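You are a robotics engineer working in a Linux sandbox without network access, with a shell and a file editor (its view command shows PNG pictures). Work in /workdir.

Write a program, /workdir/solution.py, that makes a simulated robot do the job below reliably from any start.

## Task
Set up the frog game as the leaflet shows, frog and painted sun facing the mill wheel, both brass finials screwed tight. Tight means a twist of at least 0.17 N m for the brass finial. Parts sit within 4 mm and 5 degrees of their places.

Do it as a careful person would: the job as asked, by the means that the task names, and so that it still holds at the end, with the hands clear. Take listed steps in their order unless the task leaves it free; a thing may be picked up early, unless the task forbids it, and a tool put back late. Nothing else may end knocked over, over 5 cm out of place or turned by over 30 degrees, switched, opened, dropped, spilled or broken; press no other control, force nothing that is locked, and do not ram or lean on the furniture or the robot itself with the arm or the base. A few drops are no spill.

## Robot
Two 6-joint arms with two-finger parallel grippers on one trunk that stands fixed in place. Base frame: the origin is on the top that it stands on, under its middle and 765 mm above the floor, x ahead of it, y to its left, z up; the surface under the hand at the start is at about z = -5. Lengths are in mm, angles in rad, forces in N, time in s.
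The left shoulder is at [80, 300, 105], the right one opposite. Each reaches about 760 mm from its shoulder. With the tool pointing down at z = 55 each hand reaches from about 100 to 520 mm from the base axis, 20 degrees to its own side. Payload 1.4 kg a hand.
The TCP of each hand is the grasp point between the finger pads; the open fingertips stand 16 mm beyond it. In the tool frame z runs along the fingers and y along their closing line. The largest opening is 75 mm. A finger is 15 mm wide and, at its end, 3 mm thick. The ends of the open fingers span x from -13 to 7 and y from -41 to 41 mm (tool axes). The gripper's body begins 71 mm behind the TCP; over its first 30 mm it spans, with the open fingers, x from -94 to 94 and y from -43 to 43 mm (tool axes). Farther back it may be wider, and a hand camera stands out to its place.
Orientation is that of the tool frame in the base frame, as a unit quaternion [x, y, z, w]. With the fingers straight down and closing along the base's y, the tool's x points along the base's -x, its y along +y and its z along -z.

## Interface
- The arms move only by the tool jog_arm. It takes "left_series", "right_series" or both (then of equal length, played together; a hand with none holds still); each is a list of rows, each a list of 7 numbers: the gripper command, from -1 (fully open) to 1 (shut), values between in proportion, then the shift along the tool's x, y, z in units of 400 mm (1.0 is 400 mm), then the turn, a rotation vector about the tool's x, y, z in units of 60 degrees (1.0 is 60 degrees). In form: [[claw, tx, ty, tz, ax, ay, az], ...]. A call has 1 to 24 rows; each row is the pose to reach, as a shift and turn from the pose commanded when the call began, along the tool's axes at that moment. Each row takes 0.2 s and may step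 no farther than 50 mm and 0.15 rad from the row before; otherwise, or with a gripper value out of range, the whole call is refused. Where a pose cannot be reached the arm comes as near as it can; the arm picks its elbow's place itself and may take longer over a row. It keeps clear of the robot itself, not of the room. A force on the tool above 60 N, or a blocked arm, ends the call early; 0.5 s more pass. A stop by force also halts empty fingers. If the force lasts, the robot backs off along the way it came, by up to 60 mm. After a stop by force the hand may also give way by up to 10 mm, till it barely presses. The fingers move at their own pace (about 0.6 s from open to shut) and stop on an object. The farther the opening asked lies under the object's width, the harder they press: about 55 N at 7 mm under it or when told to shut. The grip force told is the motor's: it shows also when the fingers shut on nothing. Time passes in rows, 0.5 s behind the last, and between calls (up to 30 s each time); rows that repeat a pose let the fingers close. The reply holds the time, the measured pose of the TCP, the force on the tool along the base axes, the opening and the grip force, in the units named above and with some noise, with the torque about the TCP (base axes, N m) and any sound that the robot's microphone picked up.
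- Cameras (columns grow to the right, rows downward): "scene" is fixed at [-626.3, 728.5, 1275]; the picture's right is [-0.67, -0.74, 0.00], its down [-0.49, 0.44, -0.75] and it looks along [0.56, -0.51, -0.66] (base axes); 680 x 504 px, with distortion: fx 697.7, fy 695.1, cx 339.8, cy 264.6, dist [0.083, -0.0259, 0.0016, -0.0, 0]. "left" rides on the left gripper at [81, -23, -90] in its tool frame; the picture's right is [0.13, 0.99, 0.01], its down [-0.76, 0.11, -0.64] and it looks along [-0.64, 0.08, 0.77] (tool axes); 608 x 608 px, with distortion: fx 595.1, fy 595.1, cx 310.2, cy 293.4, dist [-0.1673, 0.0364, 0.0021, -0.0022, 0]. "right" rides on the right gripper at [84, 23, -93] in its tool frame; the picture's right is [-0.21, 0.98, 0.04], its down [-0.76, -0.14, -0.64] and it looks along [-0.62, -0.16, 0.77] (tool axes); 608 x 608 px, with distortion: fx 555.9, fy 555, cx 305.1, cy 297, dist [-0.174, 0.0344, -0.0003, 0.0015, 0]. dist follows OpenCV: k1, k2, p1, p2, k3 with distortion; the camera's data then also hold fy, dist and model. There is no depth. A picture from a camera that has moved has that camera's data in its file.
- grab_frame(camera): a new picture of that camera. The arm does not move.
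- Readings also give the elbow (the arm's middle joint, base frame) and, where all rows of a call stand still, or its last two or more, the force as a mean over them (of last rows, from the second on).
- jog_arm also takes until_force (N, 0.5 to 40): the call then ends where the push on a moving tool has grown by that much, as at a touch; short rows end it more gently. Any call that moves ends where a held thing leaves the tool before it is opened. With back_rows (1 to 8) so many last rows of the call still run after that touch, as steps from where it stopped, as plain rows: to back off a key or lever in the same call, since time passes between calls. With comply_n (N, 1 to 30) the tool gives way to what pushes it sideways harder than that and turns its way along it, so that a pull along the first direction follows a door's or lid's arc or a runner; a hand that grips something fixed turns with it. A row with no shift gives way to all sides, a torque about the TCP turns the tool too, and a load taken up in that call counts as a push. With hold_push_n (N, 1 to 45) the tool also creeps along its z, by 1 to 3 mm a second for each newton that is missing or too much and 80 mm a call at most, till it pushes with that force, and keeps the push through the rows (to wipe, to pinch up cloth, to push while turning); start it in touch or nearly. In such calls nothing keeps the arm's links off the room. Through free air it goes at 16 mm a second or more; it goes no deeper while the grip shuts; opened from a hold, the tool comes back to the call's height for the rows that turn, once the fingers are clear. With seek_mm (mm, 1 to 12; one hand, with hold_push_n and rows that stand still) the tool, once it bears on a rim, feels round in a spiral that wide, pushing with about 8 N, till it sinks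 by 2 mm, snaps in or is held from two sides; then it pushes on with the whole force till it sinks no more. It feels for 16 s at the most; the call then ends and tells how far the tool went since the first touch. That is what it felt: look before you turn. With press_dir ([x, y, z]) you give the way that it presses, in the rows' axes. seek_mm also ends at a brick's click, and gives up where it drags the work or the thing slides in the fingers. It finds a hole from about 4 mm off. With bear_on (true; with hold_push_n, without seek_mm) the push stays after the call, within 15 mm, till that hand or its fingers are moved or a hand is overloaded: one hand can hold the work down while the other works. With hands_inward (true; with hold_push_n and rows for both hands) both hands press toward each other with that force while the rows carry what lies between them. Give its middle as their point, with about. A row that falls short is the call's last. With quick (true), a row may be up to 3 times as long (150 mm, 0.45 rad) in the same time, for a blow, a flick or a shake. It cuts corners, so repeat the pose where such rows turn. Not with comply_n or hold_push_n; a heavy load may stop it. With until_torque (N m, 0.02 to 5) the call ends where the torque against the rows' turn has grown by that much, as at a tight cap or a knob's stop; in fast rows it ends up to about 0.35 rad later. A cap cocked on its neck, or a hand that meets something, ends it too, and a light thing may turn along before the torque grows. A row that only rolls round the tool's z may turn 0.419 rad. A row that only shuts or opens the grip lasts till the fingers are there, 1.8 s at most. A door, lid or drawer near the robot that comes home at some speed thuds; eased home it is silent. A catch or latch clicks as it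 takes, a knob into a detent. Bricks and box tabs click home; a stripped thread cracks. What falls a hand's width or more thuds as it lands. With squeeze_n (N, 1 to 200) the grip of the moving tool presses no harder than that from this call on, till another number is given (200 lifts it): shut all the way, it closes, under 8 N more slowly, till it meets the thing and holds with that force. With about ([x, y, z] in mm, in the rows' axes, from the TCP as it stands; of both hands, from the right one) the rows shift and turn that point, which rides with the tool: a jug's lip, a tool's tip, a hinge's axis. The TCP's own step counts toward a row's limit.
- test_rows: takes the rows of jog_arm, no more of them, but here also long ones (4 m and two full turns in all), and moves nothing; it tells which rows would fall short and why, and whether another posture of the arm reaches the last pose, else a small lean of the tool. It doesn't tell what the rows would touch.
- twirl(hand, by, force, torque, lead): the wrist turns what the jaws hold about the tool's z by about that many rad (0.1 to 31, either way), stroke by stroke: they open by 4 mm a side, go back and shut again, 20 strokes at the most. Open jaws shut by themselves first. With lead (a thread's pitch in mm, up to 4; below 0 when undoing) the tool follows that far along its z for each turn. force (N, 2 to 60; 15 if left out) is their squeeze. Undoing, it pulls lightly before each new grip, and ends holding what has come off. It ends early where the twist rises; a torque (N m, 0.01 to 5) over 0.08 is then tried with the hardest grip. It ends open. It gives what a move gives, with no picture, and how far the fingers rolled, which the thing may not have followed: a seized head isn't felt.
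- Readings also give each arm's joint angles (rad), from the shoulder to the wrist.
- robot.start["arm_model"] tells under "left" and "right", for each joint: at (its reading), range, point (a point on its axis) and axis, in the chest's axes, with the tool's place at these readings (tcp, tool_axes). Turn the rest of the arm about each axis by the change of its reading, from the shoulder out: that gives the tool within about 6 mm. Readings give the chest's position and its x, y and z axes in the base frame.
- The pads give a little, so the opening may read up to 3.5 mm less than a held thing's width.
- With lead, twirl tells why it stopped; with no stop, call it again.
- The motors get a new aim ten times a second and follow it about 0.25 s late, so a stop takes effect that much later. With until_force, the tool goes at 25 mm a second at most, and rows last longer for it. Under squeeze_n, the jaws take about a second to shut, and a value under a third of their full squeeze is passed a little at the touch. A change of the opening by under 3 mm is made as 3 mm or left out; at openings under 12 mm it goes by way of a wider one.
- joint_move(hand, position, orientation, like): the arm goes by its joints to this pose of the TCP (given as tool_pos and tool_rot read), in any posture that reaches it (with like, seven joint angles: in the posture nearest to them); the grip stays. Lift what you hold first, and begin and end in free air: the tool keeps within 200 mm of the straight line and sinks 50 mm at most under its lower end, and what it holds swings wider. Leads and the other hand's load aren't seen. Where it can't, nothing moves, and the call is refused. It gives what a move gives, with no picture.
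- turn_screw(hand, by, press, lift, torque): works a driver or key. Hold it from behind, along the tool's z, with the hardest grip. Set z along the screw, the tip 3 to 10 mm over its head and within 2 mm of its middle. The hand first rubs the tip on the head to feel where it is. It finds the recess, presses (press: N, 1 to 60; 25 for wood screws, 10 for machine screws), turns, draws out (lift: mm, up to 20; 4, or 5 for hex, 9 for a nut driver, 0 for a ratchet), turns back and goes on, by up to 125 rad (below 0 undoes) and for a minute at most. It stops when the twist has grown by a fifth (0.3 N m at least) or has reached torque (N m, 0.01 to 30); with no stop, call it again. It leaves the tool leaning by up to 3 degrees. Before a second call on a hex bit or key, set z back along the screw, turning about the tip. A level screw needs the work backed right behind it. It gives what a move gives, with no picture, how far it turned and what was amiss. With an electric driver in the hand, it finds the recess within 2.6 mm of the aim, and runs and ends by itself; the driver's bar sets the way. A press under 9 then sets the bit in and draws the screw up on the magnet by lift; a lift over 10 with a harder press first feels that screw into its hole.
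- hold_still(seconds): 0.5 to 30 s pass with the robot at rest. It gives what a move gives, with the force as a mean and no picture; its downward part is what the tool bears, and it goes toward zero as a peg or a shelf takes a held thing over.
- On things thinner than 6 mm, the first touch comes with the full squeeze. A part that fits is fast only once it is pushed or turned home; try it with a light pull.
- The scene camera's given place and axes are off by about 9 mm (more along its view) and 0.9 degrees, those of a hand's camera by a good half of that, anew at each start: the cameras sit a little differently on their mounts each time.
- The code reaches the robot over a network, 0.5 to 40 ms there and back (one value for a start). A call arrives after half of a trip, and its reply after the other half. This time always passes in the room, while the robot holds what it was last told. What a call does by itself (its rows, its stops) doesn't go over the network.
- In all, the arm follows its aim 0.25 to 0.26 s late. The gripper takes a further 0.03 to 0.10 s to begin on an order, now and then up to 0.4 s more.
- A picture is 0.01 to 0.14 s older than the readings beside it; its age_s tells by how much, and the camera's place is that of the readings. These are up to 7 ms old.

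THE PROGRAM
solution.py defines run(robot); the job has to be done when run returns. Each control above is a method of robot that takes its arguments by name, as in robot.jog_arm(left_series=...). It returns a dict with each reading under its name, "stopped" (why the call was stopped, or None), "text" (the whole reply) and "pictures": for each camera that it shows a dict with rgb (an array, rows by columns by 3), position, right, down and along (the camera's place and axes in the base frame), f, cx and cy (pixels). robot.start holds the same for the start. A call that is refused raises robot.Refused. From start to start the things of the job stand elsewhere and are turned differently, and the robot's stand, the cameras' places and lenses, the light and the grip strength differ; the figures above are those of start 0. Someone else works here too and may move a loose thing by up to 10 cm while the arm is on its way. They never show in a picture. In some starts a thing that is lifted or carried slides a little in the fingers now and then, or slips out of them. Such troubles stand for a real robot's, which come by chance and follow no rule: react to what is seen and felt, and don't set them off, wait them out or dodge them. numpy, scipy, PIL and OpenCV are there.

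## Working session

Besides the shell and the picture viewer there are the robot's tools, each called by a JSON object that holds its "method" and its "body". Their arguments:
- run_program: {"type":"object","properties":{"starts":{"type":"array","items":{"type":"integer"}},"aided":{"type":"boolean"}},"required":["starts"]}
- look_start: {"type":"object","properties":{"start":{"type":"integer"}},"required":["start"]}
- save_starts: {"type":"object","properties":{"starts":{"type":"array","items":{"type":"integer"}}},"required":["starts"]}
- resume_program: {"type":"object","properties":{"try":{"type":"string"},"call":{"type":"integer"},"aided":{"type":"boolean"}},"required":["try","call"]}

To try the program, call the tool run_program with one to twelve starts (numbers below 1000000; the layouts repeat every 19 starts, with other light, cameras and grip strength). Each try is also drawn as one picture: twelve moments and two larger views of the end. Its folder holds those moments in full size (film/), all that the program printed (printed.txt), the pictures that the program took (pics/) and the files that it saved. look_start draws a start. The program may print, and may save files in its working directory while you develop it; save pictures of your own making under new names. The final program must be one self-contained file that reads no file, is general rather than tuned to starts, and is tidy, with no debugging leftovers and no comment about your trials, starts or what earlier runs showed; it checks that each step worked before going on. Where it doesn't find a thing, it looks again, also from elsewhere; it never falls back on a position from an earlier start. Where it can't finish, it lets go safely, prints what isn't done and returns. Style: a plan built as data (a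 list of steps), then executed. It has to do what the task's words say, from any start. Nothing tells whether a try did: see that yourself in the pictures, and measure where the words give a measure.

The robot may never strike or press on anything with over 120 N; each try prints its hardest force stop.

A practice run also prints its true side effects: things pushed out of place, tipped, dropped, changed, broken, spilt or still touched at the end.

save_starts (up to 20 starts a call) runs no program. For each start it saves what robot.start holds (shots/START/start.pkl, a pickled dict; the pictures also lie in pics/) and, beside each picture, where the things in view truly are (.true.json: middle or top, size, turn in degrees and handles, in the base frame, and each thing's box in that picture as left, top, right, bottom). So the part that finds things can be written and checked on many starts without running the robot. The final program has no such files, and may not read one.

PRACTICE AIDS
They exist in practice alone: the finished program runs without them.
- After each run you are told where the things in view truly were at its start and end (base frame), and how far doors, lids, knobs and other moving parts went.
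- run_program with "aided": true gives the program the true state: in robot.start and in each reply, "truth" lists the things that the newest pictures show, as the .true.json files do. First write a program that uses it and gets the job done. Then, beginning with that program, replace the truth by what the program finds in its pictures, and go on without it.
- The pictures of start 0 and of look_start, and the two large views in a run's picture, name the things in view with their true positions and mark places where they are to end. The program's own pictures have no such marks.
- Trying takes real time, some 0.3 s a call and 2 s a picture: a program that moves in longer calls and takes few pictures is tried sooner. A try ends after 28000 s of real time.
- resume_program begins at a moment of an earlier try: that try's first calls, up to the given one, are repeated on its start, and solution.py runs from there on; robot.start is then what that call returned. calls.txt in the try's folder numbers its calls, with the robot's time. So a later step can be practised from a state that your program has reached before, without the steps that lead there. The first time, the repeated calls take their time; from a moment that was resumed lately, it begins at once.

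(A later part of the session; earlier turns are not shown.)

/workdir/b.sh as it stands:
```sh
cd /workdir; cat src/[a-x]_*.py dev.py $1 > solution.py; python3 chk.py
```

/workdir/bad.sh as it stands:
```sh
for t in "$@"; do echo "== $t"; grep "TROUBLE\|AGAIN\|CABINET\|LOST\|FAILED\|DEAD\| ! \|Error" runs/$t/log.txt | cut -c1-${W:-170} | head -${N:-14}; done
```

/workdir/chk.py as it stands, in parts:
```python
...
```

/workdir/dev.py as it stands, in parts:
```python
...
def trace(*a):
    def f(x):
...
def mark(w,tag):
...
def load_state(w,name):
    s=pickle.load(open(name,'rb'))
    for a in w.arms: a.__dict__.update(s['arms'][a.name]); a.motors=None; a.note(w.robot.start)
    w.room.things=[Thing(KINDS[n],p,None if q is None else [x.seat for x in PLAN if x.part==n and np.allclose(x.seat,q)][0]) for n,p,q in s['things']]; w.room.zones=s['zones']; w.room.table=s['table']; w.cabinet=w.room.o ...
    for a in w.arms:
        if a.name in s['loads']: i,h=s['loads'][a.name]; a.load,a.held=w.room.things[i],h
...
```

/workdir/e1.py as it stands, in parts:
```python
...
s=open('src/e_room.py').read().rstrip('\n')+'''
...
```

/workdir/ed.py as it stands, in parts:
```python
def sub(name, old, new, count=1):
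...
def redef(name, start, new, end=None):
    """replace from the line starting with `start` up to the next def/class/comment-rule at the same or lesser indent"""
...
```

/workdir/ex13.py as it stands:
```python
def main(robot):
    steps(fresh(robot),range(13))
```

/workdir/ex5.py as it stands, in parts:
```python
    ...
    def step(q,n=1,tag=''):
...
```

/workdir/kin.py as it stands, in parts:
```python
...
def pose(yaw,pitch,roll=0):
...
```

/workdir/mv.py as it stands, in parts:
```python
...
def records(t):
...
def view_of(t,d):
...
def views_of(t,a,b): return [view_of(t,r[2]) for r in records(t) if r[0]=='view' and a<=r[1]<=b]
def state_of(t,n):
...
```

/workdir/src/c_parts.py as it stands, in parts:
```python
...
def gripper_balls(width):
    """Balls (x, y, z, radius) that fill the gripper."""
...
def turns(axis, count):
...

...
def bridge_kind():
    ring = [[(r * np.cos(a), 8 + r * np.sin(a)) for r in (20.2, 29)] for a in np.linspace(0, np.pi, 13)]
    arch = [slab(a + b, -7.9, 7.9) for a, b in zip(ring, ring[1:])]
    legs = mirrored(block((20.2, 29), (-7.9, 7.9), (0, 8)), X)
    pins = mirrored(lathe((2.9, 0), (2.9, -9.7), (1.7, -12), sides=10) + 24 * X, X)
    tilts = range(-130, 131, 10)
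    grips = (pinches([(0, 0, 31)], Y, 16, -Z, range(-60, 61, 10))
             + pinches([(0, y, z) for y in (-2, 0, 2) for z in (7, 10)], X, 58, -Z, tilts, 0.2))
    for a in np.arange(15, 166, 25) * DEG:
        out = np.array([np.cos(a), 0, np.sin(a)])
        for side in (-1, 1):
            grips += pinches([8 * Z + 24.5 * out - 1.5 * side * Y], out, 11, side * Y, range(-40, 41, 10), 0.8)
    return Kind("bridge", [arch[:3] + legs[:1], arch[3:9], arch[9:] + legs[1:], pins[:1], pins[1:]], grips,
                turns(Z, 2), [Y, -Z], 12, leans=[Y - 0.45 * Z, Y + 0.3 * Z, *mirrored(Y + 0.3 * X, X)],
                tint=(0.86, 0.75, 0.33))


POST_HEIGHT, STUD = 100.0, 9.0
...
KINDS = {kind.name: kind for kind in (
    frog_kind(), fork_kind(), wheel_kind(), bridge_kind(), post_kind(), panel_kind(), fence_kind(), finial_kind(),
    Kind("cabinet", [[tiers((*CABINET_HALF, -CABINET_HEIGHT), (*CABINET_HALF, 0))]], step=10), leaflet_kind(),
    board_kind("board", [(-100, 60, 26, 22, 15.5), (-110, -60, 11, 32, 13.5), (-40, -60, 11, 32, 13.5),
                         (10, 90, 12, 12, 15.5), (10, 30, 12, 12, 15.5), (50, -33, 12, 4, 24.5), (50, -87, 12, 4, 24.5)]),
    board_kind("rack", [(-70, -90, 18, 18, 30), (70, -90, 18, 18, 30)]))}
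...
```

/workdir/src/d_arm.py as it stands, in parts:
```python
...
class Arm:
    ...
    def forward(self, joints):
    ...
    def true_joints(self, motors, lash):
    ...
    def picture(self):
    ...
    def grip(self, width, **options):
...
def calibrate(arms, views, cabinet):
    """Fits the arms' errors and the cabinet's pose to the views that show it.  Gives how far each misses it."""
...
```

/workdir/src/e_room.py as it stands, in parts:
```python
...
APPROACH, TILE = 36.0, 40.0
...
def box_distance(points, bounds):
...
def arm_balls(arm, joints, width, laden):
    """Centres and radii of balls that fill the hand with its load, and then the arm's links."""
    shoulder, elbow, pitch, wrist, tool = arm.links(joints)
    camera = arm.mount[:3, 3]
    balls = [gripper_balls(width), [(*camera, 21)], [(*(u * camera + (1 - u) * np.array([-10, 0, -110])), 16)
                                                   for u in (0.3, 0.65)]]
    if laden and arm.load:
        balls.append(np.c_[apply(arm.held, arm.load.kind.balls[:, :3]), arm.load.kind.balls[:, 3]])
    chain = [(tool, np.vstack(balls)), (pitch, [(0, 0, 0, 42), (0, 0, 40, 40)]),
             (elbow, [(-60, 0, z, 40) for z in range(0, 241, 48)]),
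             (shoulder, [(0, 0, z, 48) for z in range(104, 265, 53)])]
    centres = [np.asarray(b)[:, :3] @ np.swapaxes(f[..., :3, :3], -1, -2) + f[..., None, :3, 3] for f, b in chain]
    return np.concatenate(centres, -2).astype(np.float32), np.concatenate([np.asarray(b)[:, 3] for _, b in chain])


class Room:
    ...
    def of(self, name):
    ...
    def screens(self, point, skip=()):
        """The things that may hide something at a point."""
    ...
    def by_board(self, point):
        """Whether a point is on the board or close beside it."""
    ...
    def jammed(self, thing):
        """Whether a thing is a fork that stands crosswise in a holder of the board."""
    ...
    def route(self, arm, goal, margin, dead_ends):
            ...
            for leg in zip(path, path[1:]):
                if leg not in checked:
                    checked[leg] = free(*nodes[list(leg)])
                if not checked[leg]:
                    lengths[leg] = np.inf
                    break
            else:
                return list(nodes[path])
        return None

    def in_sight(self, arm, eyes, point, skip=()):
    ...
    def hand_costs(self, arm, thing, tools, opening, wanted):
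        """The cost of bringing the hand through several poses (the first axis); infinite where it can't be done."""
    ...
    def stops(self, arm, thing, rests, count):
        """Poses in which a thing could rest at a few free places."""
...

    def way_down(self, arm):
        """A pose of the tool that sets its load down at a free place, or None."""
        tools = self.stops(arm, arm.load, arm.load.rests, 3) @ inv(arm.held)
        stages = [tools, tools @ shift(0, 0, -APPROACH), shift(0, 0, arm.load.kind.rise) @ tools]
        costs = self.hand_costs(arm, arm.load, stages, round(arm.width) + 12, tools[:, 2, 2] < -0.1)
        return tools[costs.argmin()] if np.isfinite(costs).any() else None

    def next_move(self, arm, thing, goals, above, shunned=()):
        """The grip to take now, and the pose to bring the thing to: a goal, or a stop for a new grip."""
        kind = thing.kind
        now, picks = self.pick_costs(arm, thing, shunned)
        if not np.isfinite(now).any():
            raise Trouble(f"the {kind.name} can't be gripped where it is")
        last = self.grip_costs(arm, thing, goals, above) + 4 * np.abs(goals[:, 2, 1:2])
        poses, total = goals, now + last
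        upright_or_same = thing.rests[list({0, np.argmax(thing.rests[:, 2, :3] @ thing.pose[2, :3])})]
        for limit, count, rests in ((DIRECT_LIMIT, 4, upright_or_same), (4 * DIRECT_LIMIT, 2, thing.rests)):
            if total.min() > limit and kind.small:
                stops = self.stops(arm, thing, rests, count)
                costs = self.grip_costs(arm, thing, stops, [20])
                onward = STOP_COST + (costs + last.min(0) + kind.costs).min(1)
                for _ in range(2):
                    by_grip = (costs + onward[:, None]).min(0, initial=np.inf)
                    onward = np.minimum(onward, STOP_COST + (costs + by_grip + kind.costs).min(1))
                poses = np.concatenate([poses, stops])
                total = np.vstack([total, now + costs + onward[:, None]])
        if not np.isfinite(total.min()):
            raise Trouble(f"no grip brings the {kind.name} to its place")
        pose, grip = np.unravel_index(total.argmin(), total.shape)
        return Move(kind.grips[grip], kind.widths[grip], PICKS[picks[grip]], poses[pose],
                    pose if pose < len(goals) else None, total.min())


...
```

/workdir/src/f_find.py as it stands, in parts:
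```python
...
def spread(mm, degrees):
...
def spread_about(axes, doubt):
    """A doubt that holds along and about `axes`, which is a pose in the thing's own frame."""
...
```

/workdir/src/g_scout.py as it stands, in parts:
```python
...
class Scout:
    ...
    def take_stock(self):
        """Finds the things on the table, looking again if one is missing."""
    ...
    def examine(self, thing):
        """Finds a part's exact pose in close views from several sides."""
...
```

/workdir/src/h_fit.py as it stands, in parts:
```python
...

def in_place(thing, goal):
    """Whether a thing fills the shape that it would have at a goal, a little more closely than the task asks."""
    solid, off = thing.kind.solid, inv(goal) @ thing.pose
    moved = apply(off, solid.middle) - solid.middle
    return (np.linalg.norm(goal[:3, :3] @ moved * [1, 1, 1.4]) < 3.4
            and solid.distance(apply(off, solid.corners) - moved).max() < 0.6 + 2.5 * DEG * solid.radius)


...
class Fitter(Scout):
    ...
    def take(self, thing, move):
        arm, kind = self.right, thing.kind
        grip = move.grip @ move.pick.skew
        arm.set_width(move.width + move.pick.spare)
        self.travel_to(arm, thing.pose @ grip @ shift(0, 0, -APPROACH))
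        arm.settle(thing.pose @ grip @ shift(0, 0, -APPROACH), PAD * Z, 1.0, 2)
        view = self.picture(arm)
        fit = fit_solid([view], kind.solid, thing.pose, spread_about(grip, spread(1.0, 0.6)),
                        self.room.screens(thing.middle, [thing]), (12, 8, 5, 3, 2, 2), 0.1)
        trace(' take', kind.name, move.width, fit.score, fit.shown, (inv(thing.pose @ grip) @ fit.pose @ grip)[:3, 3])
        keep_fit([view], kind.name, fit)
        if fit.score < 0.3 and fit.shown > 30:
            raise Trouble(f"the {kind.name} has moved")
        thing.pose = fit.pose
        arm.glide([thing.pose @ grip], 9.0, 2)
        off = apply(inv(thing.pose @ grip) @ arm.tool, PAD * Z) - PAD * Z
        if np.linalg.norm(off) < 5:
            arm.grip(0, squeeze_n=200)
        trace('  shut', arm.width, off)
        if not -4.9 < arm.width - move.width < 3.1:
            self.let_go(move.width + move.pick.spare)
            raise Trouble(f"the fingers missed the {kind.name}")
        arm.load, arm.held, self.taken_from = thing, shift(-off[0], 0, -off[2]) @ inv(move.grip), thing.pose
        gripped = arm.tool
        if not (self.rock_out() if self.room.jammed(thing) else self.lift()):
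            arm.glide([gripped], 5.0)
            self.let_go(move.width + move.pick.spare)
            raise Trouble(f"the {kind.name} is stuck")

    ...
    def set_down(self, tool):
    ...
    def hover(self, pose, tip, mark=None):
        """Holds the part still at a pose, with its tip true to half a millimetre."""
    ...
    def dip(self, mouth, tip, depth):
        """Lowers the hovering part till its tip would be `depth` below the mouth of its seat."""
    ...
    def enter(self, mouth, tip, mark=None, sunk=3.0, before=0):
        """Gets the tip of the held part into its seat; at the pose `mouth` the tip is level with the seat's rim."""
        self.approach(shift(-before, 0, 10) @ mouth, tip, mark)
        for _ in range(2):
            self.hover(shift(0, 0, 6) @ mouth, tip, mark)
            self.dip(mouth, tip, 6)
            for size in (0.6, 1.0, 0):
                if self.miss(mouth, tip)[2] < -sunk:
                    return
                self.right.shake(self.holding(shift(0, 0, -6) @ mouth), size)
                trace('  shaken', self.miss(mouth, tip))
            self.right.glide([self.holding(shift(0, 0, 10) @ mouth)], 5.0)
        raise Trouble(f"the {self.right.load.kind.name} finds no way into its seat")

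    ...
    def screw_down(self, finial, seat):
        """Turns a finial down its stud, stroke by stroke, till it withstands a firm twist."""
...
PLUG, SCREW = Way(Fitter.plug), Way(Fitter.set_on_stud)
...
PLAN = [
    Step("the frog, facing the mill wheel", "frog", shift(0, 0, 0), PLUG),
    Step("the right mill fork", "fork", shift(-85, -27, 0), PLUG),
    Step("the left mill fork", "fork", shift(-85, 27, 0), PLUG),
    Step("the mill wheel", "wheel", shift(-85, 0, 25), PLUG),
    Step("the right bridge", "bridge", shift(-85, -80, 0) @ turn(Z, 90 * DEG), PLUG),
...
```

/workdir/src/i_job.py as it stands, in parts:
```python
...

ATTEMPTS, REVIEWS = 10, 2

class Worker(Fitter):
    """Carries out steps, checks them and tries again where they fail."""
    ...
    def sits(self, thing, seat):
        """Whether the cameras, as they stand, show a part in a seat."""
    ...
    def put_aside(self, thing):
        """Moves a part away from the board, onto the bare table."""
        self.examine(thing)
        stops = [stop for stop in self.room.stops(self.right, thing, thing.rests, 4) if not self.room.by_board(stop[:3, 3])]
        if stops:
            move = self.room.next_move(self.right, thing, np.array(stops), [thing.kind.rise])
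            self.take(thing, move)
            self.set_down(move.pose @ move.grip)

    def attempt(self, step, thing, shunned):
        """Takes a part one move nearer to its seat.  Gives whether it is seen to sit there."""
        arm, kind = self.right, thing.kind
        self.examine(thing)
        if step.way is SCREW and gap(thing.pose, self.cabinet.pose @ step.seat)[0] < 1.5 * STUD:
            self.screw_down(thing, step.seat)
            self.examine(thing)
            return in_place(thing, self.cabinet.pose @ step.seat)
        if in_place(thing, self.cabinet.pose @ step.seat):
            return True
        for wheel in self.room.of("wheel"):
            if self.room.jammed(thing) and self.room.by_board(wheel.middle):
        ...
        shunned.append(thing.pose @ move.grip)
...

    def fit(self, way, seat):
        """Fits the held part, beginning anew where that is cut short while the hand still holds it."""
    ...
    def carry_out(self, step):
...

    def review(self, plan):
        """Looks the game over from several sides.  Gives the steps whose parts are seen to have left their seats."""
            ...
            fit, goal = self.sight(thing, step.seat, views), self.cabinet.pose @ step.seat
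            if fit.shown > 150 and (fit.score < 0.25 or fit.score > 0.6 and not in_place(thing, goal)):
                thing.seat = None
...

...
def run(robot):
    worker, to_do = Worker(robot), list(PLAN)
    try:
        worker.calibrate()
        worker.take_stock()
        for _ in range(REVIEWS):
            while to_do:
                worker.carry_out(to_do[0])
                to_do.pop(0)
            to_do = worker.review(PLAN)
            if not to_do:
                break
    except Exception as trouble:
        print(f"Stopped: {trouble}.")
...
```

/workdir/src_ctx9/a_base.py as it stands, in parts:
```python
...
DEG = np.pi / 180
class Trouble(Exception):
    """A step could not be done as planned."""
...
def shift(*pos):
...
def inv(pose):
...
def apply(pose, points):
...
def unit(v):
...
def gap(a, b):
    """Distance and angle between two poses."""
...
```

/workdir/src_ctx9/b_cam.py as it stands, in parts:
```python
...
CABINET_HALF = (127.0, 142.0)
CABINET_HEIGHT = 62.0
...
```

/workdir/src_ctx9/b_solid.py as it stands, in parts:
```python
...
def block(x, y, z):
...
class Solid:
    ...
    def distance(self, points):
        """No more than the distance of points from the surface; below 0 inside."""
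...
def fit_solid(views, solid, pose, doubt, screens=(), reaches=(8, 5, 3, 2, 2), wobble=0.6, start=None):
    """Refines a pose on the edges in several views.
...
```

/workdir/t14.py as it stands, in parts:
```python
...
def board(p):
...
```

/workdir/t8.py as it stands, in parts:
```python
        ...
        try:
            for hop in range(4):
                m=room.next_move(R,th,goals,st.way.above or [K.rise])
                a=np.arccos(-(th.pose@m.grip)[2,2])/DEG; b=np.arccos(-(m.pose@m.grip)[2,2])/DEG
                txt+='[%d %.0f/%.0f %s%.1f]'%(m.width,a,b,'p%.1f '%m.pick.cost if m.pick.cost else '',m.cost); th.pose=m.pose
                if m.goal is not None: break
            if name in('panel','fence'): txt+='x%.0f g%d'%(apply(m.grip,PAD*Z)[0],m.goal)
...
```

```bash
cd /workdir; cp -r src src_ctx10; python3 - <<'E'
from ed import *
sub('e_', '''    camera = arm.mount[:3, 3]
    balls = [gripper_balls(width), [(*camera, 21)],''', '''    camera = apply(arm.mount, -11 * Z)
    balls = [gripper_balls(width), [(*camera, 23)],''')
sub('c_', '''turns(Z, 2), [Y, -Z], 12, leans=[Y - 0.45 * Z,''', '''turns(Z, 2), [Y], 12, leans=[-Z, Y - 0.45 * Z,''')
redef('e_', '    def way_down', '''
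    def way_down(self, arm):
        """A pose of the tool that sets its load down at a free place, as it will stay if that can be done; or None."""
        for rests in (arm.load.rests, arm.load.kind.rests):
            tools = self.stops(arm, arm.load, rests, 3) @ inv(arm.held)
            stages = [tools, tools @ shift(0, 0, -APPROACH), shift(0, 0, arm.load.kind.rise) @ tools]
            costs = self.hand_costs(arm, arm.load, stages, round(arm.width) + 12, tools[:, 2, 2] < -0.1)
            if np.isfinite(costs).any():
                return tools[costs.argmin()]
        return None
''')
sub('e_', '''"""The grip to take now, and the pose to bring the thing to: a goal, or a stop for a new grip."""''',
 '''"""The grip to take now, and the pose to bring the thing to: a goal, or a stop for a new grip; or None."""''')
sub('e_', '''            raise Trouble(f"no grip brings the {kind.name} to its place")
''', '''            return None
''')
sub('h_', '''def in_place(thing, goal):
    """Whether a thing fills the shape that it would have at a goal, a little more closely than the task asks."""''',
'''def in_place(thing, goal, slack=1.0):
    """Whether a thing fills the shape that it would have at a goal, a little more closely than the task asks."""''')
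sub('h_', '''* [1, 1, 1.4]) < 3.4
            and solid.distance(apply(off, solid.corners) - moved).max() < 0.6 + 2.5 * DEG * solid.radius)''',
'''* [1, 1, 1.4]) < slack * 3.4
            and solid.distance(apply(off, solid.corners) - moved).max() < slack * (0.6 + 2.5 * DEG * solid.radius))''')
sub('h_', 'shift(-85, 0, 25)', 'shift(-85, 0, 24)')
sub('i_', '''        if stops:
            move = self.room.next_move(self.right, thing, np.array(stops), [thing.kind.rise])
            self.take''', '''        move = stops and self.room.next_move(self.right, thing, np.array(stops), [thing.kind.rise])
        if move:
            self.take''')
redef('i_', '    def attempt', '''
    def choose(self, step, thing, shunned):
        """The next move of a part, the step whose seat it makes for, and that seat as the part will be turned in it.

        Where no grips bring it to its own seat, it goes to the free one of its fellow, to be gripped anew there.
        """
        free = [s for s in PLAN if s.part == step.part and all(t.seat is not s.seat for t in self.room.things)]
        for aim in sorted(free, key=lambda s: s is not step):
            seats = [aim.seat @ twin for twin in thing.kind.twins]
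            goals = np.array([self.cabinet.pose @ seat @ goal for goal in aim.way.goals for seat in seats])
            move = self.room.next_move(self.right, thing, goals, aim.way.above or [thing.kind.rise], shunned)
            if move:
                return move, aim, None if move.goal is None else seats[move.goal % len(seats)]
        raise Trouble(f"no grip brings the {step.part} to its place")

    def attempt(self, step, thing, shunned):
        """Takes a part one move nearer to its seat.  Gives whether it is seen to sit there."""
        self.examine(thing)
        if step.way is SCREW and gap(thing.pose, self.cabinet.pose @ step.seat)[0] < 1.5 * STUD:
            self.screw_down(thing, step.seat)
            self.examine(thing)
            return in_place(thing, self.cabinet.pose @ step.seat)
        if in_place(thing, self.cabinet.pose @ step.seat):
            return True
        for wheel in self.room.of("wheel"):
            if self.room.jammed(thing) and self.room.by_board(wheel.middle):
                self.put_aside(wheel)  # It would roll off the shaken board.
        move, aim, seat = self.choose(step, thing, shunned)
        trace(' move', move.goal, move.cost, move.pick.cost, aim.words)
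        shunned.append(thing.pose @ move.grip)
        self.take(thing, move)
        shunned.pop()
        if seat is None:
            self.set_down(move.pose @ move.grip)
            return False
        mark(self, 'held')
        self.fit(step.way, seat)
        return aim is step and step.way is not SCREW and self.sits(thing, step.seat)
''')
sub('i_', 'fit.score > 0.6 and not in_place(thing, goal))', 'fit.score > 0.6 and not in_place(thing, goal, 1.5))')
sub('i_', 'ATTEMPTS, REVIEWS = 10, 2', 'ATTEMPTS = 12')
sub('i_', '''    worker, to_do = Worker(robot), list(PLAN)
    try:
        worker.calibrate()
        worker.take_stock()
        for _ in range(REVIEWS):
            while to_do:
                worker.carry_out(to_do[0])
                to_do.pop(0)
            to_do = worker.review(PLAN)
            if not to_do:
                break
''', '''    worker, to_do = Worker(robot), list(PLAN)
    try:
        worker.calibrate()
        worker.take_stock()
        worker.work_off(to_do)
        to_do += worker.review(PLAN)
        worker.work_off(to_do)
''')
sub('i_', '''    def review(self, plan):''', '''    def work_off(self, to_do):
        """Carries out a list of steps in order, striking each from it once it is done."""
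        while to_do:
            self.carry_out(to_do[0])
            to_do.pop(0)

    def review(self, plan):''')
E
sed -n '/^def fit_solid/,$p' src/b_solid.py
```

```text
def fit_solid(views, solid, pose, doubt, screens=(), reaches=(8, 5, 3, 2, 2), wobble=0.6, start=None):
    """Refines a pose on the edges in several views.

    `doubt` is a 6 x 6 matrix whose columns are the twists by which `pose` may be off, and
    each view may be off sideways by `wobble` mm.  The score is the share of the outline
    that the pictures bear out; `shown` is the outline's length in all views.
    """
    count = len(views)
    free, slips = np.zeros(6), np.zeros((count, 2))
    if start is not None:
        step = inv(pose) @ start
        free = np.linalg.lstsq(doubt, np.r_[step[:3, 3], rotvec(step)], rcond=1e-6)[0]
    scales = np.multiply(wobble, [v.focal[0] / np.linalg.norm(v.pose[:3, 3] - pose[:3, 3]) for v in views])
    for reach in reaches:
        placed, rows = pose @ twist(doubt @ free), []
        offsets = np.arange(-np.ceil(reach / 0.7) - 1, np.ceil(reach / 0.7) + 1.1) * 0.7
        for k, view in enumerate(views):
            index, uv, normal, weight = shown_edges(view, solid, placed, [*screens, *view.screens])
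            if len(index) < 4:
                continue
            strength = edge_profiles(view, uv + scales[k] * slips[k], normal, offsets)
            found, height, _ = peak(strength, offsets, np.exp(-0.9 * (offsets / reach) ** 2) / np.sqrt(strength + 0.02))
            seen = inv(view.pose) @ placed
            grad = pose_jacobian(view, apply(seen, solid.points[index]), normal)[:, :3] @ seen[:3, :3]
            jac = np.zeros((len(index), 6 + 2 * count))
            jac[:, :6] = np.c_[grad, np.cross(solid.points[index], grad)] @ doubt
            jac[:, 6 + 2 * k:8 + 2 * k] = scales[k] * normal
            rows.append((jac, found, weight, np.clip((height - view.grain) / (2 * view.grain), 0, 1)))
        if not rows:
            return Fit(placed, 0.0, 0.0, np.eye(6), slips)
        jac, found, weight, trust = (np.concatenate(r) for r in zip(*rows))
        now, step = np.r_[free, slips.ravel()], np.zeros(6 + 2 * count)
        for _ in range(4):
            pull = weight * trust / (1 + (3 * (jac @ step - found) / reach) ** 2) / reach
            info = (jac.T * pull) @ jac + np.eye(len(now))
            step = np.linalg.solve(info, (jac.T * pull) @ found - now)
        free, slips = free + step[:6], slips + step[6:].reshape(-1, 2)
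    agree = trust * np.exp(-0.5 * ((jac @ step - found) / 0.9) ** 2)
    return Fit(pose @ twist(doubt @ free), (weight * agree).sum() / weight.sum(), weight.sum(), info[:6, :6],
               slips * scales[:, None])


def sweep(view, maps, scale, solid, poses, shifts):
    """How much a view speaks for each of several poses of a solid, each shifted in several ways."""
    seen = inv(view.pose) @ poses
    sides = np.rint(8 * unit(inv(seen)[:, :3, 3] - solid.middle)).astype(int)
    index = np.array([solid.sketch(tuple(side)) for side in sides.tolist()])
    turned = np.swapaxes(seen[:, :3, :3], 1, 2)
    local = solid.points[index] @ turned + seen[:, None, :3, 3]
    middle = local.mean((0, 1))
    moves = view.pixels(middle + shifts @ view.pose[:3, :3]) - view.pixels(middle)
    return match(maps, view.pixels(local) / scale, np.cross(local, solid.along[index] @ turned), moves / scale)


def find_solid(views, solid, poses, span, doubt, screens=(), wobble=0.15):
    """Like fit_solid, for a solid that may lie as far as `span` mm off any of several poses, along each axis."""
    poses, scale = np.reshape(poses, (-1, 4, 4)), int(span / 4) + 1
    shifts = block(*[np.linspace(-span, span, 2 * min(int(2 * span), 8) + 1)] * 3)
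    total = -0.02 * (shifts ** 2).sum(1) / span ** 2 + np.zeros((len(poses), 1))
    for view in views:
        total += sweep(view, view.edge_maps(scale, view.open_map()), scale, solid, poses, shifts)
    starts = [shift(shifts[total[k].argmax()]) @ poses[k] for k in np.argsort(-total.max(1))[:4]]
    reaches = (4 * scale, 3 * scale, 3, 2, 2)
    return max((fit_solid(views, solid, start, doubt, screens, reaches, wobble) for start in starts), key=lambda f: f.weight)
```

```bash
cd /workdir; cat > t71.py <<'E'
from mv import *
for t in sys.argv[1:]:
    takes=[int(l.split()[0]) for l in open(f'runs/{t}/log.txt') if '  take ' in l]
    F=[r for r in records(t) if r[0]=='fit']; out=[]
    for i,r in enumerate(F):
        if r[1] in takes and len(r[2])==1:
            K=KINDS[r[3]]; prior=F[i-1][4]; v=view_of(t,r[2][0]); grip=inv(prior)@v.screens[0][1]@shift(0,0,APPROACH)
            scr=[(KINDS[n].solid,p,0.7) for n,p in r[7] if gap(p,prior)[0]>1 and np.linalg.norm(apply(p,KINDS[n].solid.middle)-prior[:3,3])<60+2.5*KINDS[n].solid.radius]
            fits=[fit_solid([v],K.solid,prior,spread_about(grip,spread(1.0,0.6)),scr,(12,8,5,3,2,2),0.1,shift(v.pose[:3,:3]@o)@prior) for o in block((0,-2.5,2.5),(0,-2.5,2.5),[0])]
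            b=max(fits,key=lambda f:f.score); d=np.linalg.norm((inv(fits[0].pose@grip)@b.pose@grip)[:3,3])
            if d>0.7 or b.score<0.6: print(t[-2:],r[1],r[3],'%.2f->%.2f'%(fits[0].score,b.score),'d %.1f'%d,(inv(prior@grip)@b.pose@grip)[:3,3].round(1))
    print(t,len(takes))
E
python3 t71.py 050_start58 050_start59 050_start60 050_start63 050_start64 050_start65 050_start67 050_start70
```

```text
58 164 frog 0.52->0.59 d 0.4 [-0.9  0.2 -0.8]
58 297 fork 0.09->0.10 d 0.1 [0.2 0.1 0.2]
58 561 post 0.71->0.84 d 2.5 [-1.2 -1.5  0.9]
58 890 finial 0.47->0.53 d 2.1 [-1.8  0.6 -2. ]
050_start58 16
59 180 frog 0.56->0.57 d 0.3 [ 0.8  0.8 -0.9]
59 615 post 0.77->0.90 d 2.1 [-1.6 -1.8  2.5]
59 932 finial 0.50->0.50 d 0.0 [ 0.3 -0.6 -1.5]
59 1179 finial 0.55->0.58 d 0.5 [-0.2 -1.2 -0.9]
050_start59 15
60 165 frog 0.58->0.59 d 0.5 [0.5 0.6 0.2]
60 1014 finial 0.41->0.42 d 0.6 [ 1.2 -0.1 -1.3]
050_start60 15
63 944 finial 0.52->0.54 d 0.5 [-0.  -0.1 -1.4]
050_start63 16
64 927 finial 0.59->0.59 d 0.0 [-0.2  0.1 -0.7]
050_start64 17
65 186 frog 0.55->0.58 d 0.6 [ 1.3  0.3 -0.7]
65 278 fork 0.77->0.84 d 2.0 [-0.2  0.3 -0.8]
65 326 wheel 0.20->0.67 d 4.6 [-1.1 -4.6 -4.4]
65 336 wheel 0.26->0.66 d 3.8 [-2.   4.7 -1.4]
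65 756 post 0.57->0.76 d 0.7 [-1.6  3.9  0.1]
050_start65 19
67 217 fork 0.79->0.84 d 0.9 [ 0.1 -0.8 -0.3]
67 793 fence 0.38->0.88 d 6.4 [-2.6 -3.  -2.3]
050_start67 16
70 1001 finial 0.58->0.58 d 0.0 [-0.4 -0.2 -1. ]
050_start70 14
```

```bash
cd /workdir; python3 - <<'E'
from ed import *
sub('h_', '''        view = self.picture(arm)
        fit = fit_solid([view], kind.solid, thing.pose, spread_about(grip, spread(1.0, 0.6)),
                        self.room.screens(thing.middle, [thing]), (12, 8, 5, 3, 2, 2), 0.1)
''', '''        view, doubt, screens = self.picture(arm), spread_about(grip, spread(1.0, 0.6)), self.room.screens(thing.middle, [thing])
        starts = [shift(view.pose[:3, :3] @ off) @ thing.pose for off in block((-2.5, 0, 2.5), (-2.5, 0, 2.5), [0])]
        fit = max((fit_solid([view], kind.solid, thing.pose, doubt, screens, (12, 8, 5, 3, 2, 2), 0.1, start)
                   for start in starts), key=lambda f: f.score)
''')
E
sed -i 's/m=room.next_move(R,th,goals,st.way.above or \[K.rise\])/m,aim,_=w.choose(st,th,[]); txt+="V"*(aim is not st)/; s/if m.goal is not None: break/if m.goal is not None and aim is st: break/; s/for hop in range(4)/for hop in range(6)/; s/if name in(.panel.,.fence.) or .XX. in txt/if name=="bridge" or "XX" in txt or "V" in txt/' t8.py
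cat par.sh; (python3 t8.py 0 1 2 3 4 5 6 7 8 9 > v/o1.txt 2>&1 &  python3 t8.py 10 11 12 13 14 15 16 17 18 > v/o2.txt 2>&1; wait); cat v/o1.txt v/o2.txt
```

```text
export OMP_NUM_THREADS=1 OPENBLAS_NUM_THREADS=1; (python3 $1 0 1 2 3 4 5 6 7 8 9 >/tmp/o1 2>&1 & python3 $1 10 11 12 13 14 15 16 17 18 >/tmp/o2 2>&1; wait); cat /tmp/o1 /tmp/o2 | grep -v STATE
0 bri386:[11 1/0 4.7][58 30/60 1.7] bri324:[11 13/0 4.5][58 30/60 1.6] n29 n23 7s
1 bri388:[11 1/0 4.7][58 30/60 1.7] bri533:[11 21/20 4.9][58 30/60 1.6] n29 n17 6s
2 bri348:[16 11/10 0.9] bri436:[11 11/10 4.6][58 30/60 1.6] n19 n15 5s
3 bri291:[16 5/0 0.6] bri350:[11 1/0 4.8][58 30/60 1.7] n29 n31 10s
4 bri371:[11 0/0 5.1][58 30/60 2.0] bri334:[16 9/10 0.7] n30 n31 11s
5 bri248:[16 0/0 0.6] bri393:[58 31/30 4.5][58 30/60 1.6] n29 n19 6s
6 bri447:[58 40/40 4.5][58 30/60 1.7] bri381:[11 12/0 4.5][58 30/60 1.6] n29 n27 7s
7 bri409:[58 40/40 4.5][58 30/60 1.7] bri375:[58 41/40 4.4][58 30/60 1.6] n23 n17 6s
8 bri365:[58 29/70 p1.2 4.2] bri456:[11 20/20 4.8][58 30/60 1.6] n23 n17 6s
9 bri423:[58 30/60 p1.8 4.0] bri456:[16 20/20 0.8] n25 n25 6s
436
10 bri394:[58 30/60 3.1] bri343:[16 9/10 0.6] n31 n25 5s
11 bri287:[58 40/40 4.6][58 30/60 1.7] bri309:[16 10/10 0.5] n29 n21 5s
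12 bri437:[16 9/10 0.7] bri439:[16 1/0 0.6] n25 n25 5s
13 bri389:[16 10/10 0.6] bri502:[11 20/20 4.9][58 30/60 1.6] n26 n27 5s
14 bri421:V[58 30/30 4.9]V[58 30/60 1.9][16 10/10 0.9] bri372:[11 13/0 4.9][58 30/60 1.9] n31 n31 12s
15 bri389:[16 10/10 0.5] bri501:[58 21/20 4.7][58 30/60 1.7] n27 n29 6s
16 bri294:[58 34/30 1.4] bri304:[11 11/82 2.6] n25 n17 4s
17 bri351:[58 33/70 p1.2 3.9] bri486:[11 1/0 4.7][58 30/60 1.6] n29 n27 7s
18 bri384:[11 0/0 4.7][58 30/60 1.6] bri350:[58 30/60 p1.8 4.1] n23 n21 7s
271
```

```bash
cd /workdir; python3 - <<'E'
from mv import *
t='050_start65'; w=state_of(t,406); R=w.right; cab=w.cabinet.pose
v=views_of(t,430,430)[0]; q=R.true_joints(v.joints,v.lash); T=R.forward(q)
print('tool in cab',(inv(cab)@T).round(2))
P,r=arm_balls(R,q[None],58,False); P=apply(inv(cab),P[0])
d=box_distance(P,w.cabinet.kind.bounds[0])-r; k=np.argsort(d)[:3]; print('cab',d[k],P[k],r[k])
h=P[:,2]-r+CABINET_HEIGHT; k=np.argsort(h)[:3]; print('table',h[k],P[k],r[k], CABINET_HALF)
print('cam corners',apply(inv(cab)@T,R.camera_solid.corners)[:,2].min()+CABINET_HEIGHT)
F=[x for x in records(t) if x[0]=='fit' and x[1]==431][-1]; print((inv(cab)@F[4]).round(2),F[5])
for r in records(t):
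    if r[0]=='truth' and r[1] in(424,431,444): print(r[1],[(x['name'],x['centre'],x['yaw'],x['tilt']) for x in r[2] if 'bridge' in x['name'] or 'cab' in x['name']])
E
```

```text
Traceback (most recent call last):
  File "<stdin>", line 2, in <module>
  File "/workdir/mv.py", line 19, in state_of
    w=Worker(Fake(0)); load_state(w,f'/workdir/runs/{t}/s{n}.pkl')
                       ~~~~~~~~~~^^^^^^^^^^^^^^^^^^^^^^^^^^^^^^^^^
  File "<string>", line 2546, in load_state
IndexError: list index out of range
```

```bash
cd /workdir; sed -i 's/np.allclose(x.seat,q)/np.allclose(x.seat,q,atol=2)/' dev.py; cat > t72.py <<'E'
from mv import *
t='050_start65'; w=state_of(t,406); R=w.right; cab=w.cabinet.pose
v=views_of(t,430,430)[0]; q=R.true_joints(v.joints,v.lash); T=R.forward(q)
print('tool in cab',(inv(cab)@T).round(2))
P,r=arm_balls(R,q[None],58,False); P=apply(inv(cab),P[0])
d=box_distance(P,w.cabinet.kind.bounds[0])-r; k=np.argsort(d)[:3]; print('cab',d[k],P[k],r[k])
h=P[:,2]-r+CABINET_HEIGHT; k=np.argsort(h)[:3]; print('table',h[k],P[k],r[k], CABINET_HALF)
print('cam corners',apply(inv(cab)@T,R.camera_solid.corners)[:,2].min()+CABINET_HEIGHT)
F=[x for x in records(t) if x[0]=='fit' and x[1]==431][-1]; print((inv(cab)@F[4]).round(2),F[5])
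for r in records(t):
    if r[0]=='truth' and r[1] in(424,431,444): print(r[1],[(x['name'],x['centre'],x['yaw'],x['tilt']) for x in r[2] if 'bridge' in x['name'] or 'cab' in x['name']])
E
python3 t72.py
```

```text
tool in cab [[ -0.3    0.04   0.95 -95.26]
 [  0.17   0.99   0.01 -82.38]
 [ -0.94   0.16  -0.31  33.2 ]
 [  0.     0.     0.     1.  ]]
cab [20.06 20.57 21.  ] [[ -83.94 -111.86   21.56]
 [ -88.96 -111.96   22.26]
 [ -93.88 -112.52   23.27]] [1.5  1.69 2.27]
table [21.71 61.45 82.06] [[-211.36  -43.41  -17.29]
 [-206.31  -58.08   15.45]
 [ -83.94 -111.86   21.56]] [23.  16.   1.5] (127.0, 142.0)
cam corners 23.220003425316797
[[  0.01   1.     0.   -85.08]
 [ -1.     0.01  -0.   -79.63]
 [ -0.    -0.     1.    19.37]
 [  0.     0.     0.     1.  ]] [[-3.88 11.24]
 [ 0.01 -0.  ]]
424 [('frog game cabinet', [448.0, -241.0, 27.0], -89.0, 0), ('arched bridge', [365.0, -323.0, 93.0], 91.0, 0), ('arched bridge', [442.0, -514.0, 13.0], 41.0, 90)]
431 [('frog game cabinet', [448.0, -241.0, 27.0], -89.0, 0), ('arched bridge', [365.0, -323.0, 89.0], 91.0, 1), ('arched bridge', [442.0, -514.0, 13.0], 41.0, 90)]
444 [('frog game cabinet', [448.0, -241.0, 27.0], -89.0, 0), ('arched bridge', [366.0, -323.0, 87.0], 91.0, 1), ('arched bridge', [442.0, -514.0, 13.0], 41.0, 90)]
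```

```bash
cd /workdir; python3 - <<'E'
from mv import *
import os
Q=[]
for t in sorted(os.listdir('runs')):
    if t[:3]>='040' and os.path.exists(f'runs/{t}/meta.pkl'):
        L={}
        for l in open(f'runs/{t}/log.txt'):
            if '  dip ' in l: L[int(l.split()[0])]=l.split('dip')[1].strip()
        for r in records(t):
            if r[0]=='view' and r[2]['hand']=='right' and r[2]['joints'][2]>2.72:
                d=[L[n] for n in range(r[1],r[1]+7) if n in L]
                Q.append((r[2]['joints'][2],t,r[1],r[2]['joints'].round(2),d))
        records.cache_clear()
Q.sort(key=lambda q:-q[0])
for q in Q[:8]: print(*q[1:])
print()
for q in [q for q in Q if q[4]][:24]: print(*q[1:])
E
```

```text
043_start35 528 [ 1.05  0.33  2.99 -1.51  0.65 -1.92] []
047_start55 435 [-0.43 -1.06  2.98  0.03 -0.34 -0.25] []
050_start60 466 [ 0.72 -0.99  2.92  0.17  0.75  0.28] []
047_start55 420 [-0.34 -0.77  2.91 -0.17 -0.26 -0.24] ['[-0.1 0.2 -4.4]']
050_start65 514 [-0.18 -0.5   2.91 -0.46 -0.18  0.09] ['[5.0 -0.6 1.7]']
050_start65 486 [-0.18 -0.51  2.9  -0.44 -0.17  0.1 ] ['[3.7 -0.5 1.6]']
050_start65 474 [-0.19 -0.5   2.9  -0.44 -0.18  0.1 ] ['[3.9 -0.7 1.6]']
050_start65 511 [-0.2  -0.51  2.9  -0.43 -0.21  0.1 ] []

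047_start55 420 [-0.34 -0.77  2.91 -0.17 -0.26 -0.24] ['[-0.1 0.2 -4.4]']
050_start65 514 [-0.18 -0.5   2.91 -0.46 -0.18  0.09] ['[5.0 -0.6 1.7]']
050_start65 486 [-0.18 -0.51  2.9  -0.44 -0.17  0.1 ] ['[3.7 -0.5 1.6]']
050_start65 474 [-0.19 -0.5   2.9  -0.44 -0.18  0.1 ] ['[3.9 -0.7 1.6]']
050_start65 526 [-0.18 -0.49  2.9  -0.44 -0.17  0.1 ] ['[4.9 0.3 1.6]']
043_start35 517 [ 0.95  0.26  2.88 -1.36  0.54 -1.92] ['[-0.1 0.4 -5.9]']
050_start65 443 [-0.18 -0.5   2.87 -0.39 -0.17  0.12] ['[4.2 -0.4 1.8]']
050_start60 455 [ 0.54 -0.81  2.87 -0.02  0.6   0.18] ['[0.6 0.4 -5.4]']
050_start65 430 [-0.19 -0.5   2.86 -0.37 -0.19  0.11] ['[5.2 -0.1 2.0]']
047_start53 439 [-0.52 -0.58  2.82 -0.29 -0.53 -0.28] ['[-0.2 0.3 -5.7]']
047_start56 412 [-0.28 -0.52  2.81 -0.29 -0.33 -0.13] ['[0.1 -0.1 -4.6]']
047_start48 451 [-0.13 -0.89  2.78  0.23 -0.05 -0.01] ['[0.2 -0.6 -4.8]']
047_start49 434 [-0.01 -0.71  2.77  0.07 -0.02 -0.03] ['[0.2 0.3 -4.6]']
050_start67 439 [-0.11 -0.9   2.77  0.25 -0.02 -0.01] ['[0.4 -0.1 -3.6]']
043_start30 407 [-0.02 -0.71  2.76  0.09 -0.02 -0.03] ['[1.1 0.4 -2.2]']
043_start25 447 [-0.17 -0.69  2.74  0.04 -0.02 -0.35] ['[0.3 -0.6 -5.1]']
043_start38 492 [ 0.12 -0.7   2.72  0.08  0.08  0.1 ] ['[0.1 0.2 -7.1]']
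```

```bash
cd /workdir; python3 - <<'E'
from ed import *
sub('h_', '''        for _ in range(2):
            self.hover(shift(0, 0, 6) @ mouth, tip, mark)
            self.dip(mouth, tip, 6)
''', '''        for aim in (mouth, shift(*unit(self.room.random.normal(size=2)), 0) @ mouth):
            self.hover(shift(0, 0, 6) @ aim, tip, mark)
            self.dip(aim, tip, 6)
''')
sub('h_', '''        """Gets the tip of the held part into its seat; at the pose `mouth` the tip is level with the seat's rim."""''',
'''        """Gets the tip of the held part into its seat, aiming a millimetre aside the second time.

        At the pose `mouth` the tip is level with the seat's rim.
        """''')
E
sh b.sh ex13.py
```

```text
ATTR? min 1331
ATTR? min 977
ATTR? clip 1332
```

{"method": "run_program", "body": {"starts": [80,90,76,85,92,81,87,88,91,93,94], "aided": true}}

```text
start 80: the simulator could not run this start; take another

start 90: the simulator could not run this start; take another

start 76: the simulator could not run this start; take another

start 85: the simulator could not run this start; take another

start 92: the simulator could not run this start; take another

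start 81: the simulator could not run this start; take another

start 87: the simulator could not run this start; take another

start 88: the simulator could not run this start; take another

start 91: the simulator could not run this start; take another

start 93: the simulator could not run this start; take another

start 94: the simulator could not run this start; take another
```

```bash
cd /workdir; ls runs | tail -4; ls runs/051* 2>/dev/null | head; df -h /workdir /tmp | cat; free -m; du -sh runs; ps aux --sort=-rss | head -5 | cut -c1-150
```

```text
051_start91
051_start92
051_start93
051_start94
runs/051_start76:
log.txt
meta.pkl
pics
printed.txt
s165.pkl
s204.pkl
s240.pkl
s256.pkl
s281.pkl
Filesystem      Size  Used Avail Use% Mounted on
/dev/vda        252G  9.8G   72G  13% /
/dev/vda        252G  9.8G   72G  13% /
               total        used        free      shared  buff/cache   available
Mem:            3984         373        3078          13         792        3611
Swap:              0           0           0
7.6G	runs
USER       PID %CPU %MEM    VSZ   RSS TTY      STAT START   TIME COMMAND
root         1  0.4  0.3  68444 15312 ?        S<Ll 07:06   3:21 /process_api --firecracker-init --addr 0.0.0.0:2024 --max-ws-buffer-size 32768 --bloc
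agent      707  0.0  0.1   6432  5232 ?        Ss   07:06   0:00 bash /dev/fd/3
agent    14784  0.0  0.1   7112  4244 ?        R    20:18   0:00 ps aux --sort=-rss
```

```bash
cd /workdir; for d in runs/051_*; do echo "$d $(stat -c %y $d/log.txt | cut -c12-19) $(tail -1 $d/log.txt | cut -c1-90) | $(cat $d/printed.txt | tail -2 | cut -c1-100)"; done; dmesg 2>/dev/null | tail -5
```

```text
runs/051_start76 20:18:11 505   set down [0.9 -1.8 1.4] | 
runs/051_start80 20:18:21 553   shaken [-0.0 0.2 -4.8] | 
runs/051_start81 20:18:13 523 AGAIN the bridge has slid in the fingers | 
runs/051_start85 20:18:22 536  move 1 1.74 0 the right bridge | 
runs/051_start87 20:18:12 515    locate 3 [0.1, 0.1, 1.5] 0.90 1427 [-0.6 0.6 1.1] [-0.1 -0.0 -0.1] 3.31 | 
runs/051_start88 20:18:20 520  move 3 0.65 0 the right post | 
runs/051_start90 20:18:21 536   hover [-0.0 -0.8 0.3] [0.2 -0.3 0.1] | 
runs/051_start91 20:18:18 494    locate 3 [0.1, 0.1, 1.5] 0.81 1316 [-2.7 -0.4 0.5] [-0.7 -0.4 -0.5] 2.87 | 
runs/051_start92 20:18:19 492    locate 3 [0.1, 0.1, 1.5] 0.69 511 [-2.1 0.1 0.3] [-0.2 -0.8 0.3] 1.89 | 
runs/051_start93 20:18:16 491   set down [-0.2 1.1 -0.3] | 
runs/051_start94 20:18:23 498   shaken [0.5 -0.0 -2.3] | 
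```

```bash
cd /workdir; N=8 W=140 sh bad.sh $(ls runs | grep ^051); du -sh runs/0[0-3]* | sort -h | tail -3
```

```text
== 051_start76
359 TROUBLE the wheel has moved
366 LOST the wheel is not where it was
499 AGAIN the bridge has slid in the fingers
501 AGAIN the bridge sits too far askew in the fingers
501 AGAIN the bridge sits too far askew in the fingers
501 AGAIN the bridge sits too far askew in the fingers
501 TROUBLE the bridge sits too far askew in the fingers
== 051_start80
430 ! None ["right hand out of reach, approached as far as the arm can: row 3 (row 3: the arm would meet the robot's body; short by 13.0 mm 
435 ! None ["right hand out of reach, approached as far as the arm can: row 1 (row 1: the arm would meet the robot's body; short by 44.0 mm 
435 DEAD END right [-0.7 -1.0 2.8 0.4 -0.4 -0.3] [-0.1 -0.5 1.8 1.4 -0.2 1.6]
437 ! None ["right hand out of reach, approached as far as the arm can: row 1 (row 1: the arm would meet the robot's body; short by 23.0 mm 
437 DEAD END right [-0.7 -1.0 2.8 0.4 -0.4 -0.3] [-0.7 -0.5 2.2 1.1 -0.7 0.8]
439 ! None ["right hand out of reach, approached as far as the arm can: row 1 (row 1: the arm would meet the robot's body; short by 43.0 mm 
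439 DEAD END right [-0.7 -1.0 2.8 0.4 -0.4 -0.3] [-0.2 -0.5 2.1 1.1 -0.2 1.1]
441 ! None ["right hand out of reach, approached as far as the arm can: row 1 (row 1: the arm would meet the robot's body; short by 45.0 mm 
== 051_start81
523 AGAIN the bridge has slid in the fingers
== 051_start85
401 LOST the wheel is not where it was
== 051_start87
352 LOST the bridge is not where it was
== 051_start88
== 051_start90
169 TROUBLE the fingers missed the frog
205 ! None ['the right forearm leant on something, up to 15 N']
206 ! None ['the right forearm leant on something, up to 13 N']
208 TROUBLE the fingers missed the frog
419 ! stopped in row 6 (right hand): the held thing left the tool; the commanded pose is now the []
419 AGAIN the wheel has slipped out of the fingers
419 LOST the wheel has slipped out of the fingers
== 051_start91
== 051_start92
428 ! stopped in row 13 (right hand): the held thing left the tool; the commanded pose is now th []
428 AGAIN the bridge has slipped out of the fingers
428 LOST the bridge has slipped out of the fingers
== 051_start93
414 AGAIN the bridge has slid in the fingers
== 051_start94
151M	runs/039_start22
164M	runs/039_start21
207M	runs/039_start19
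```

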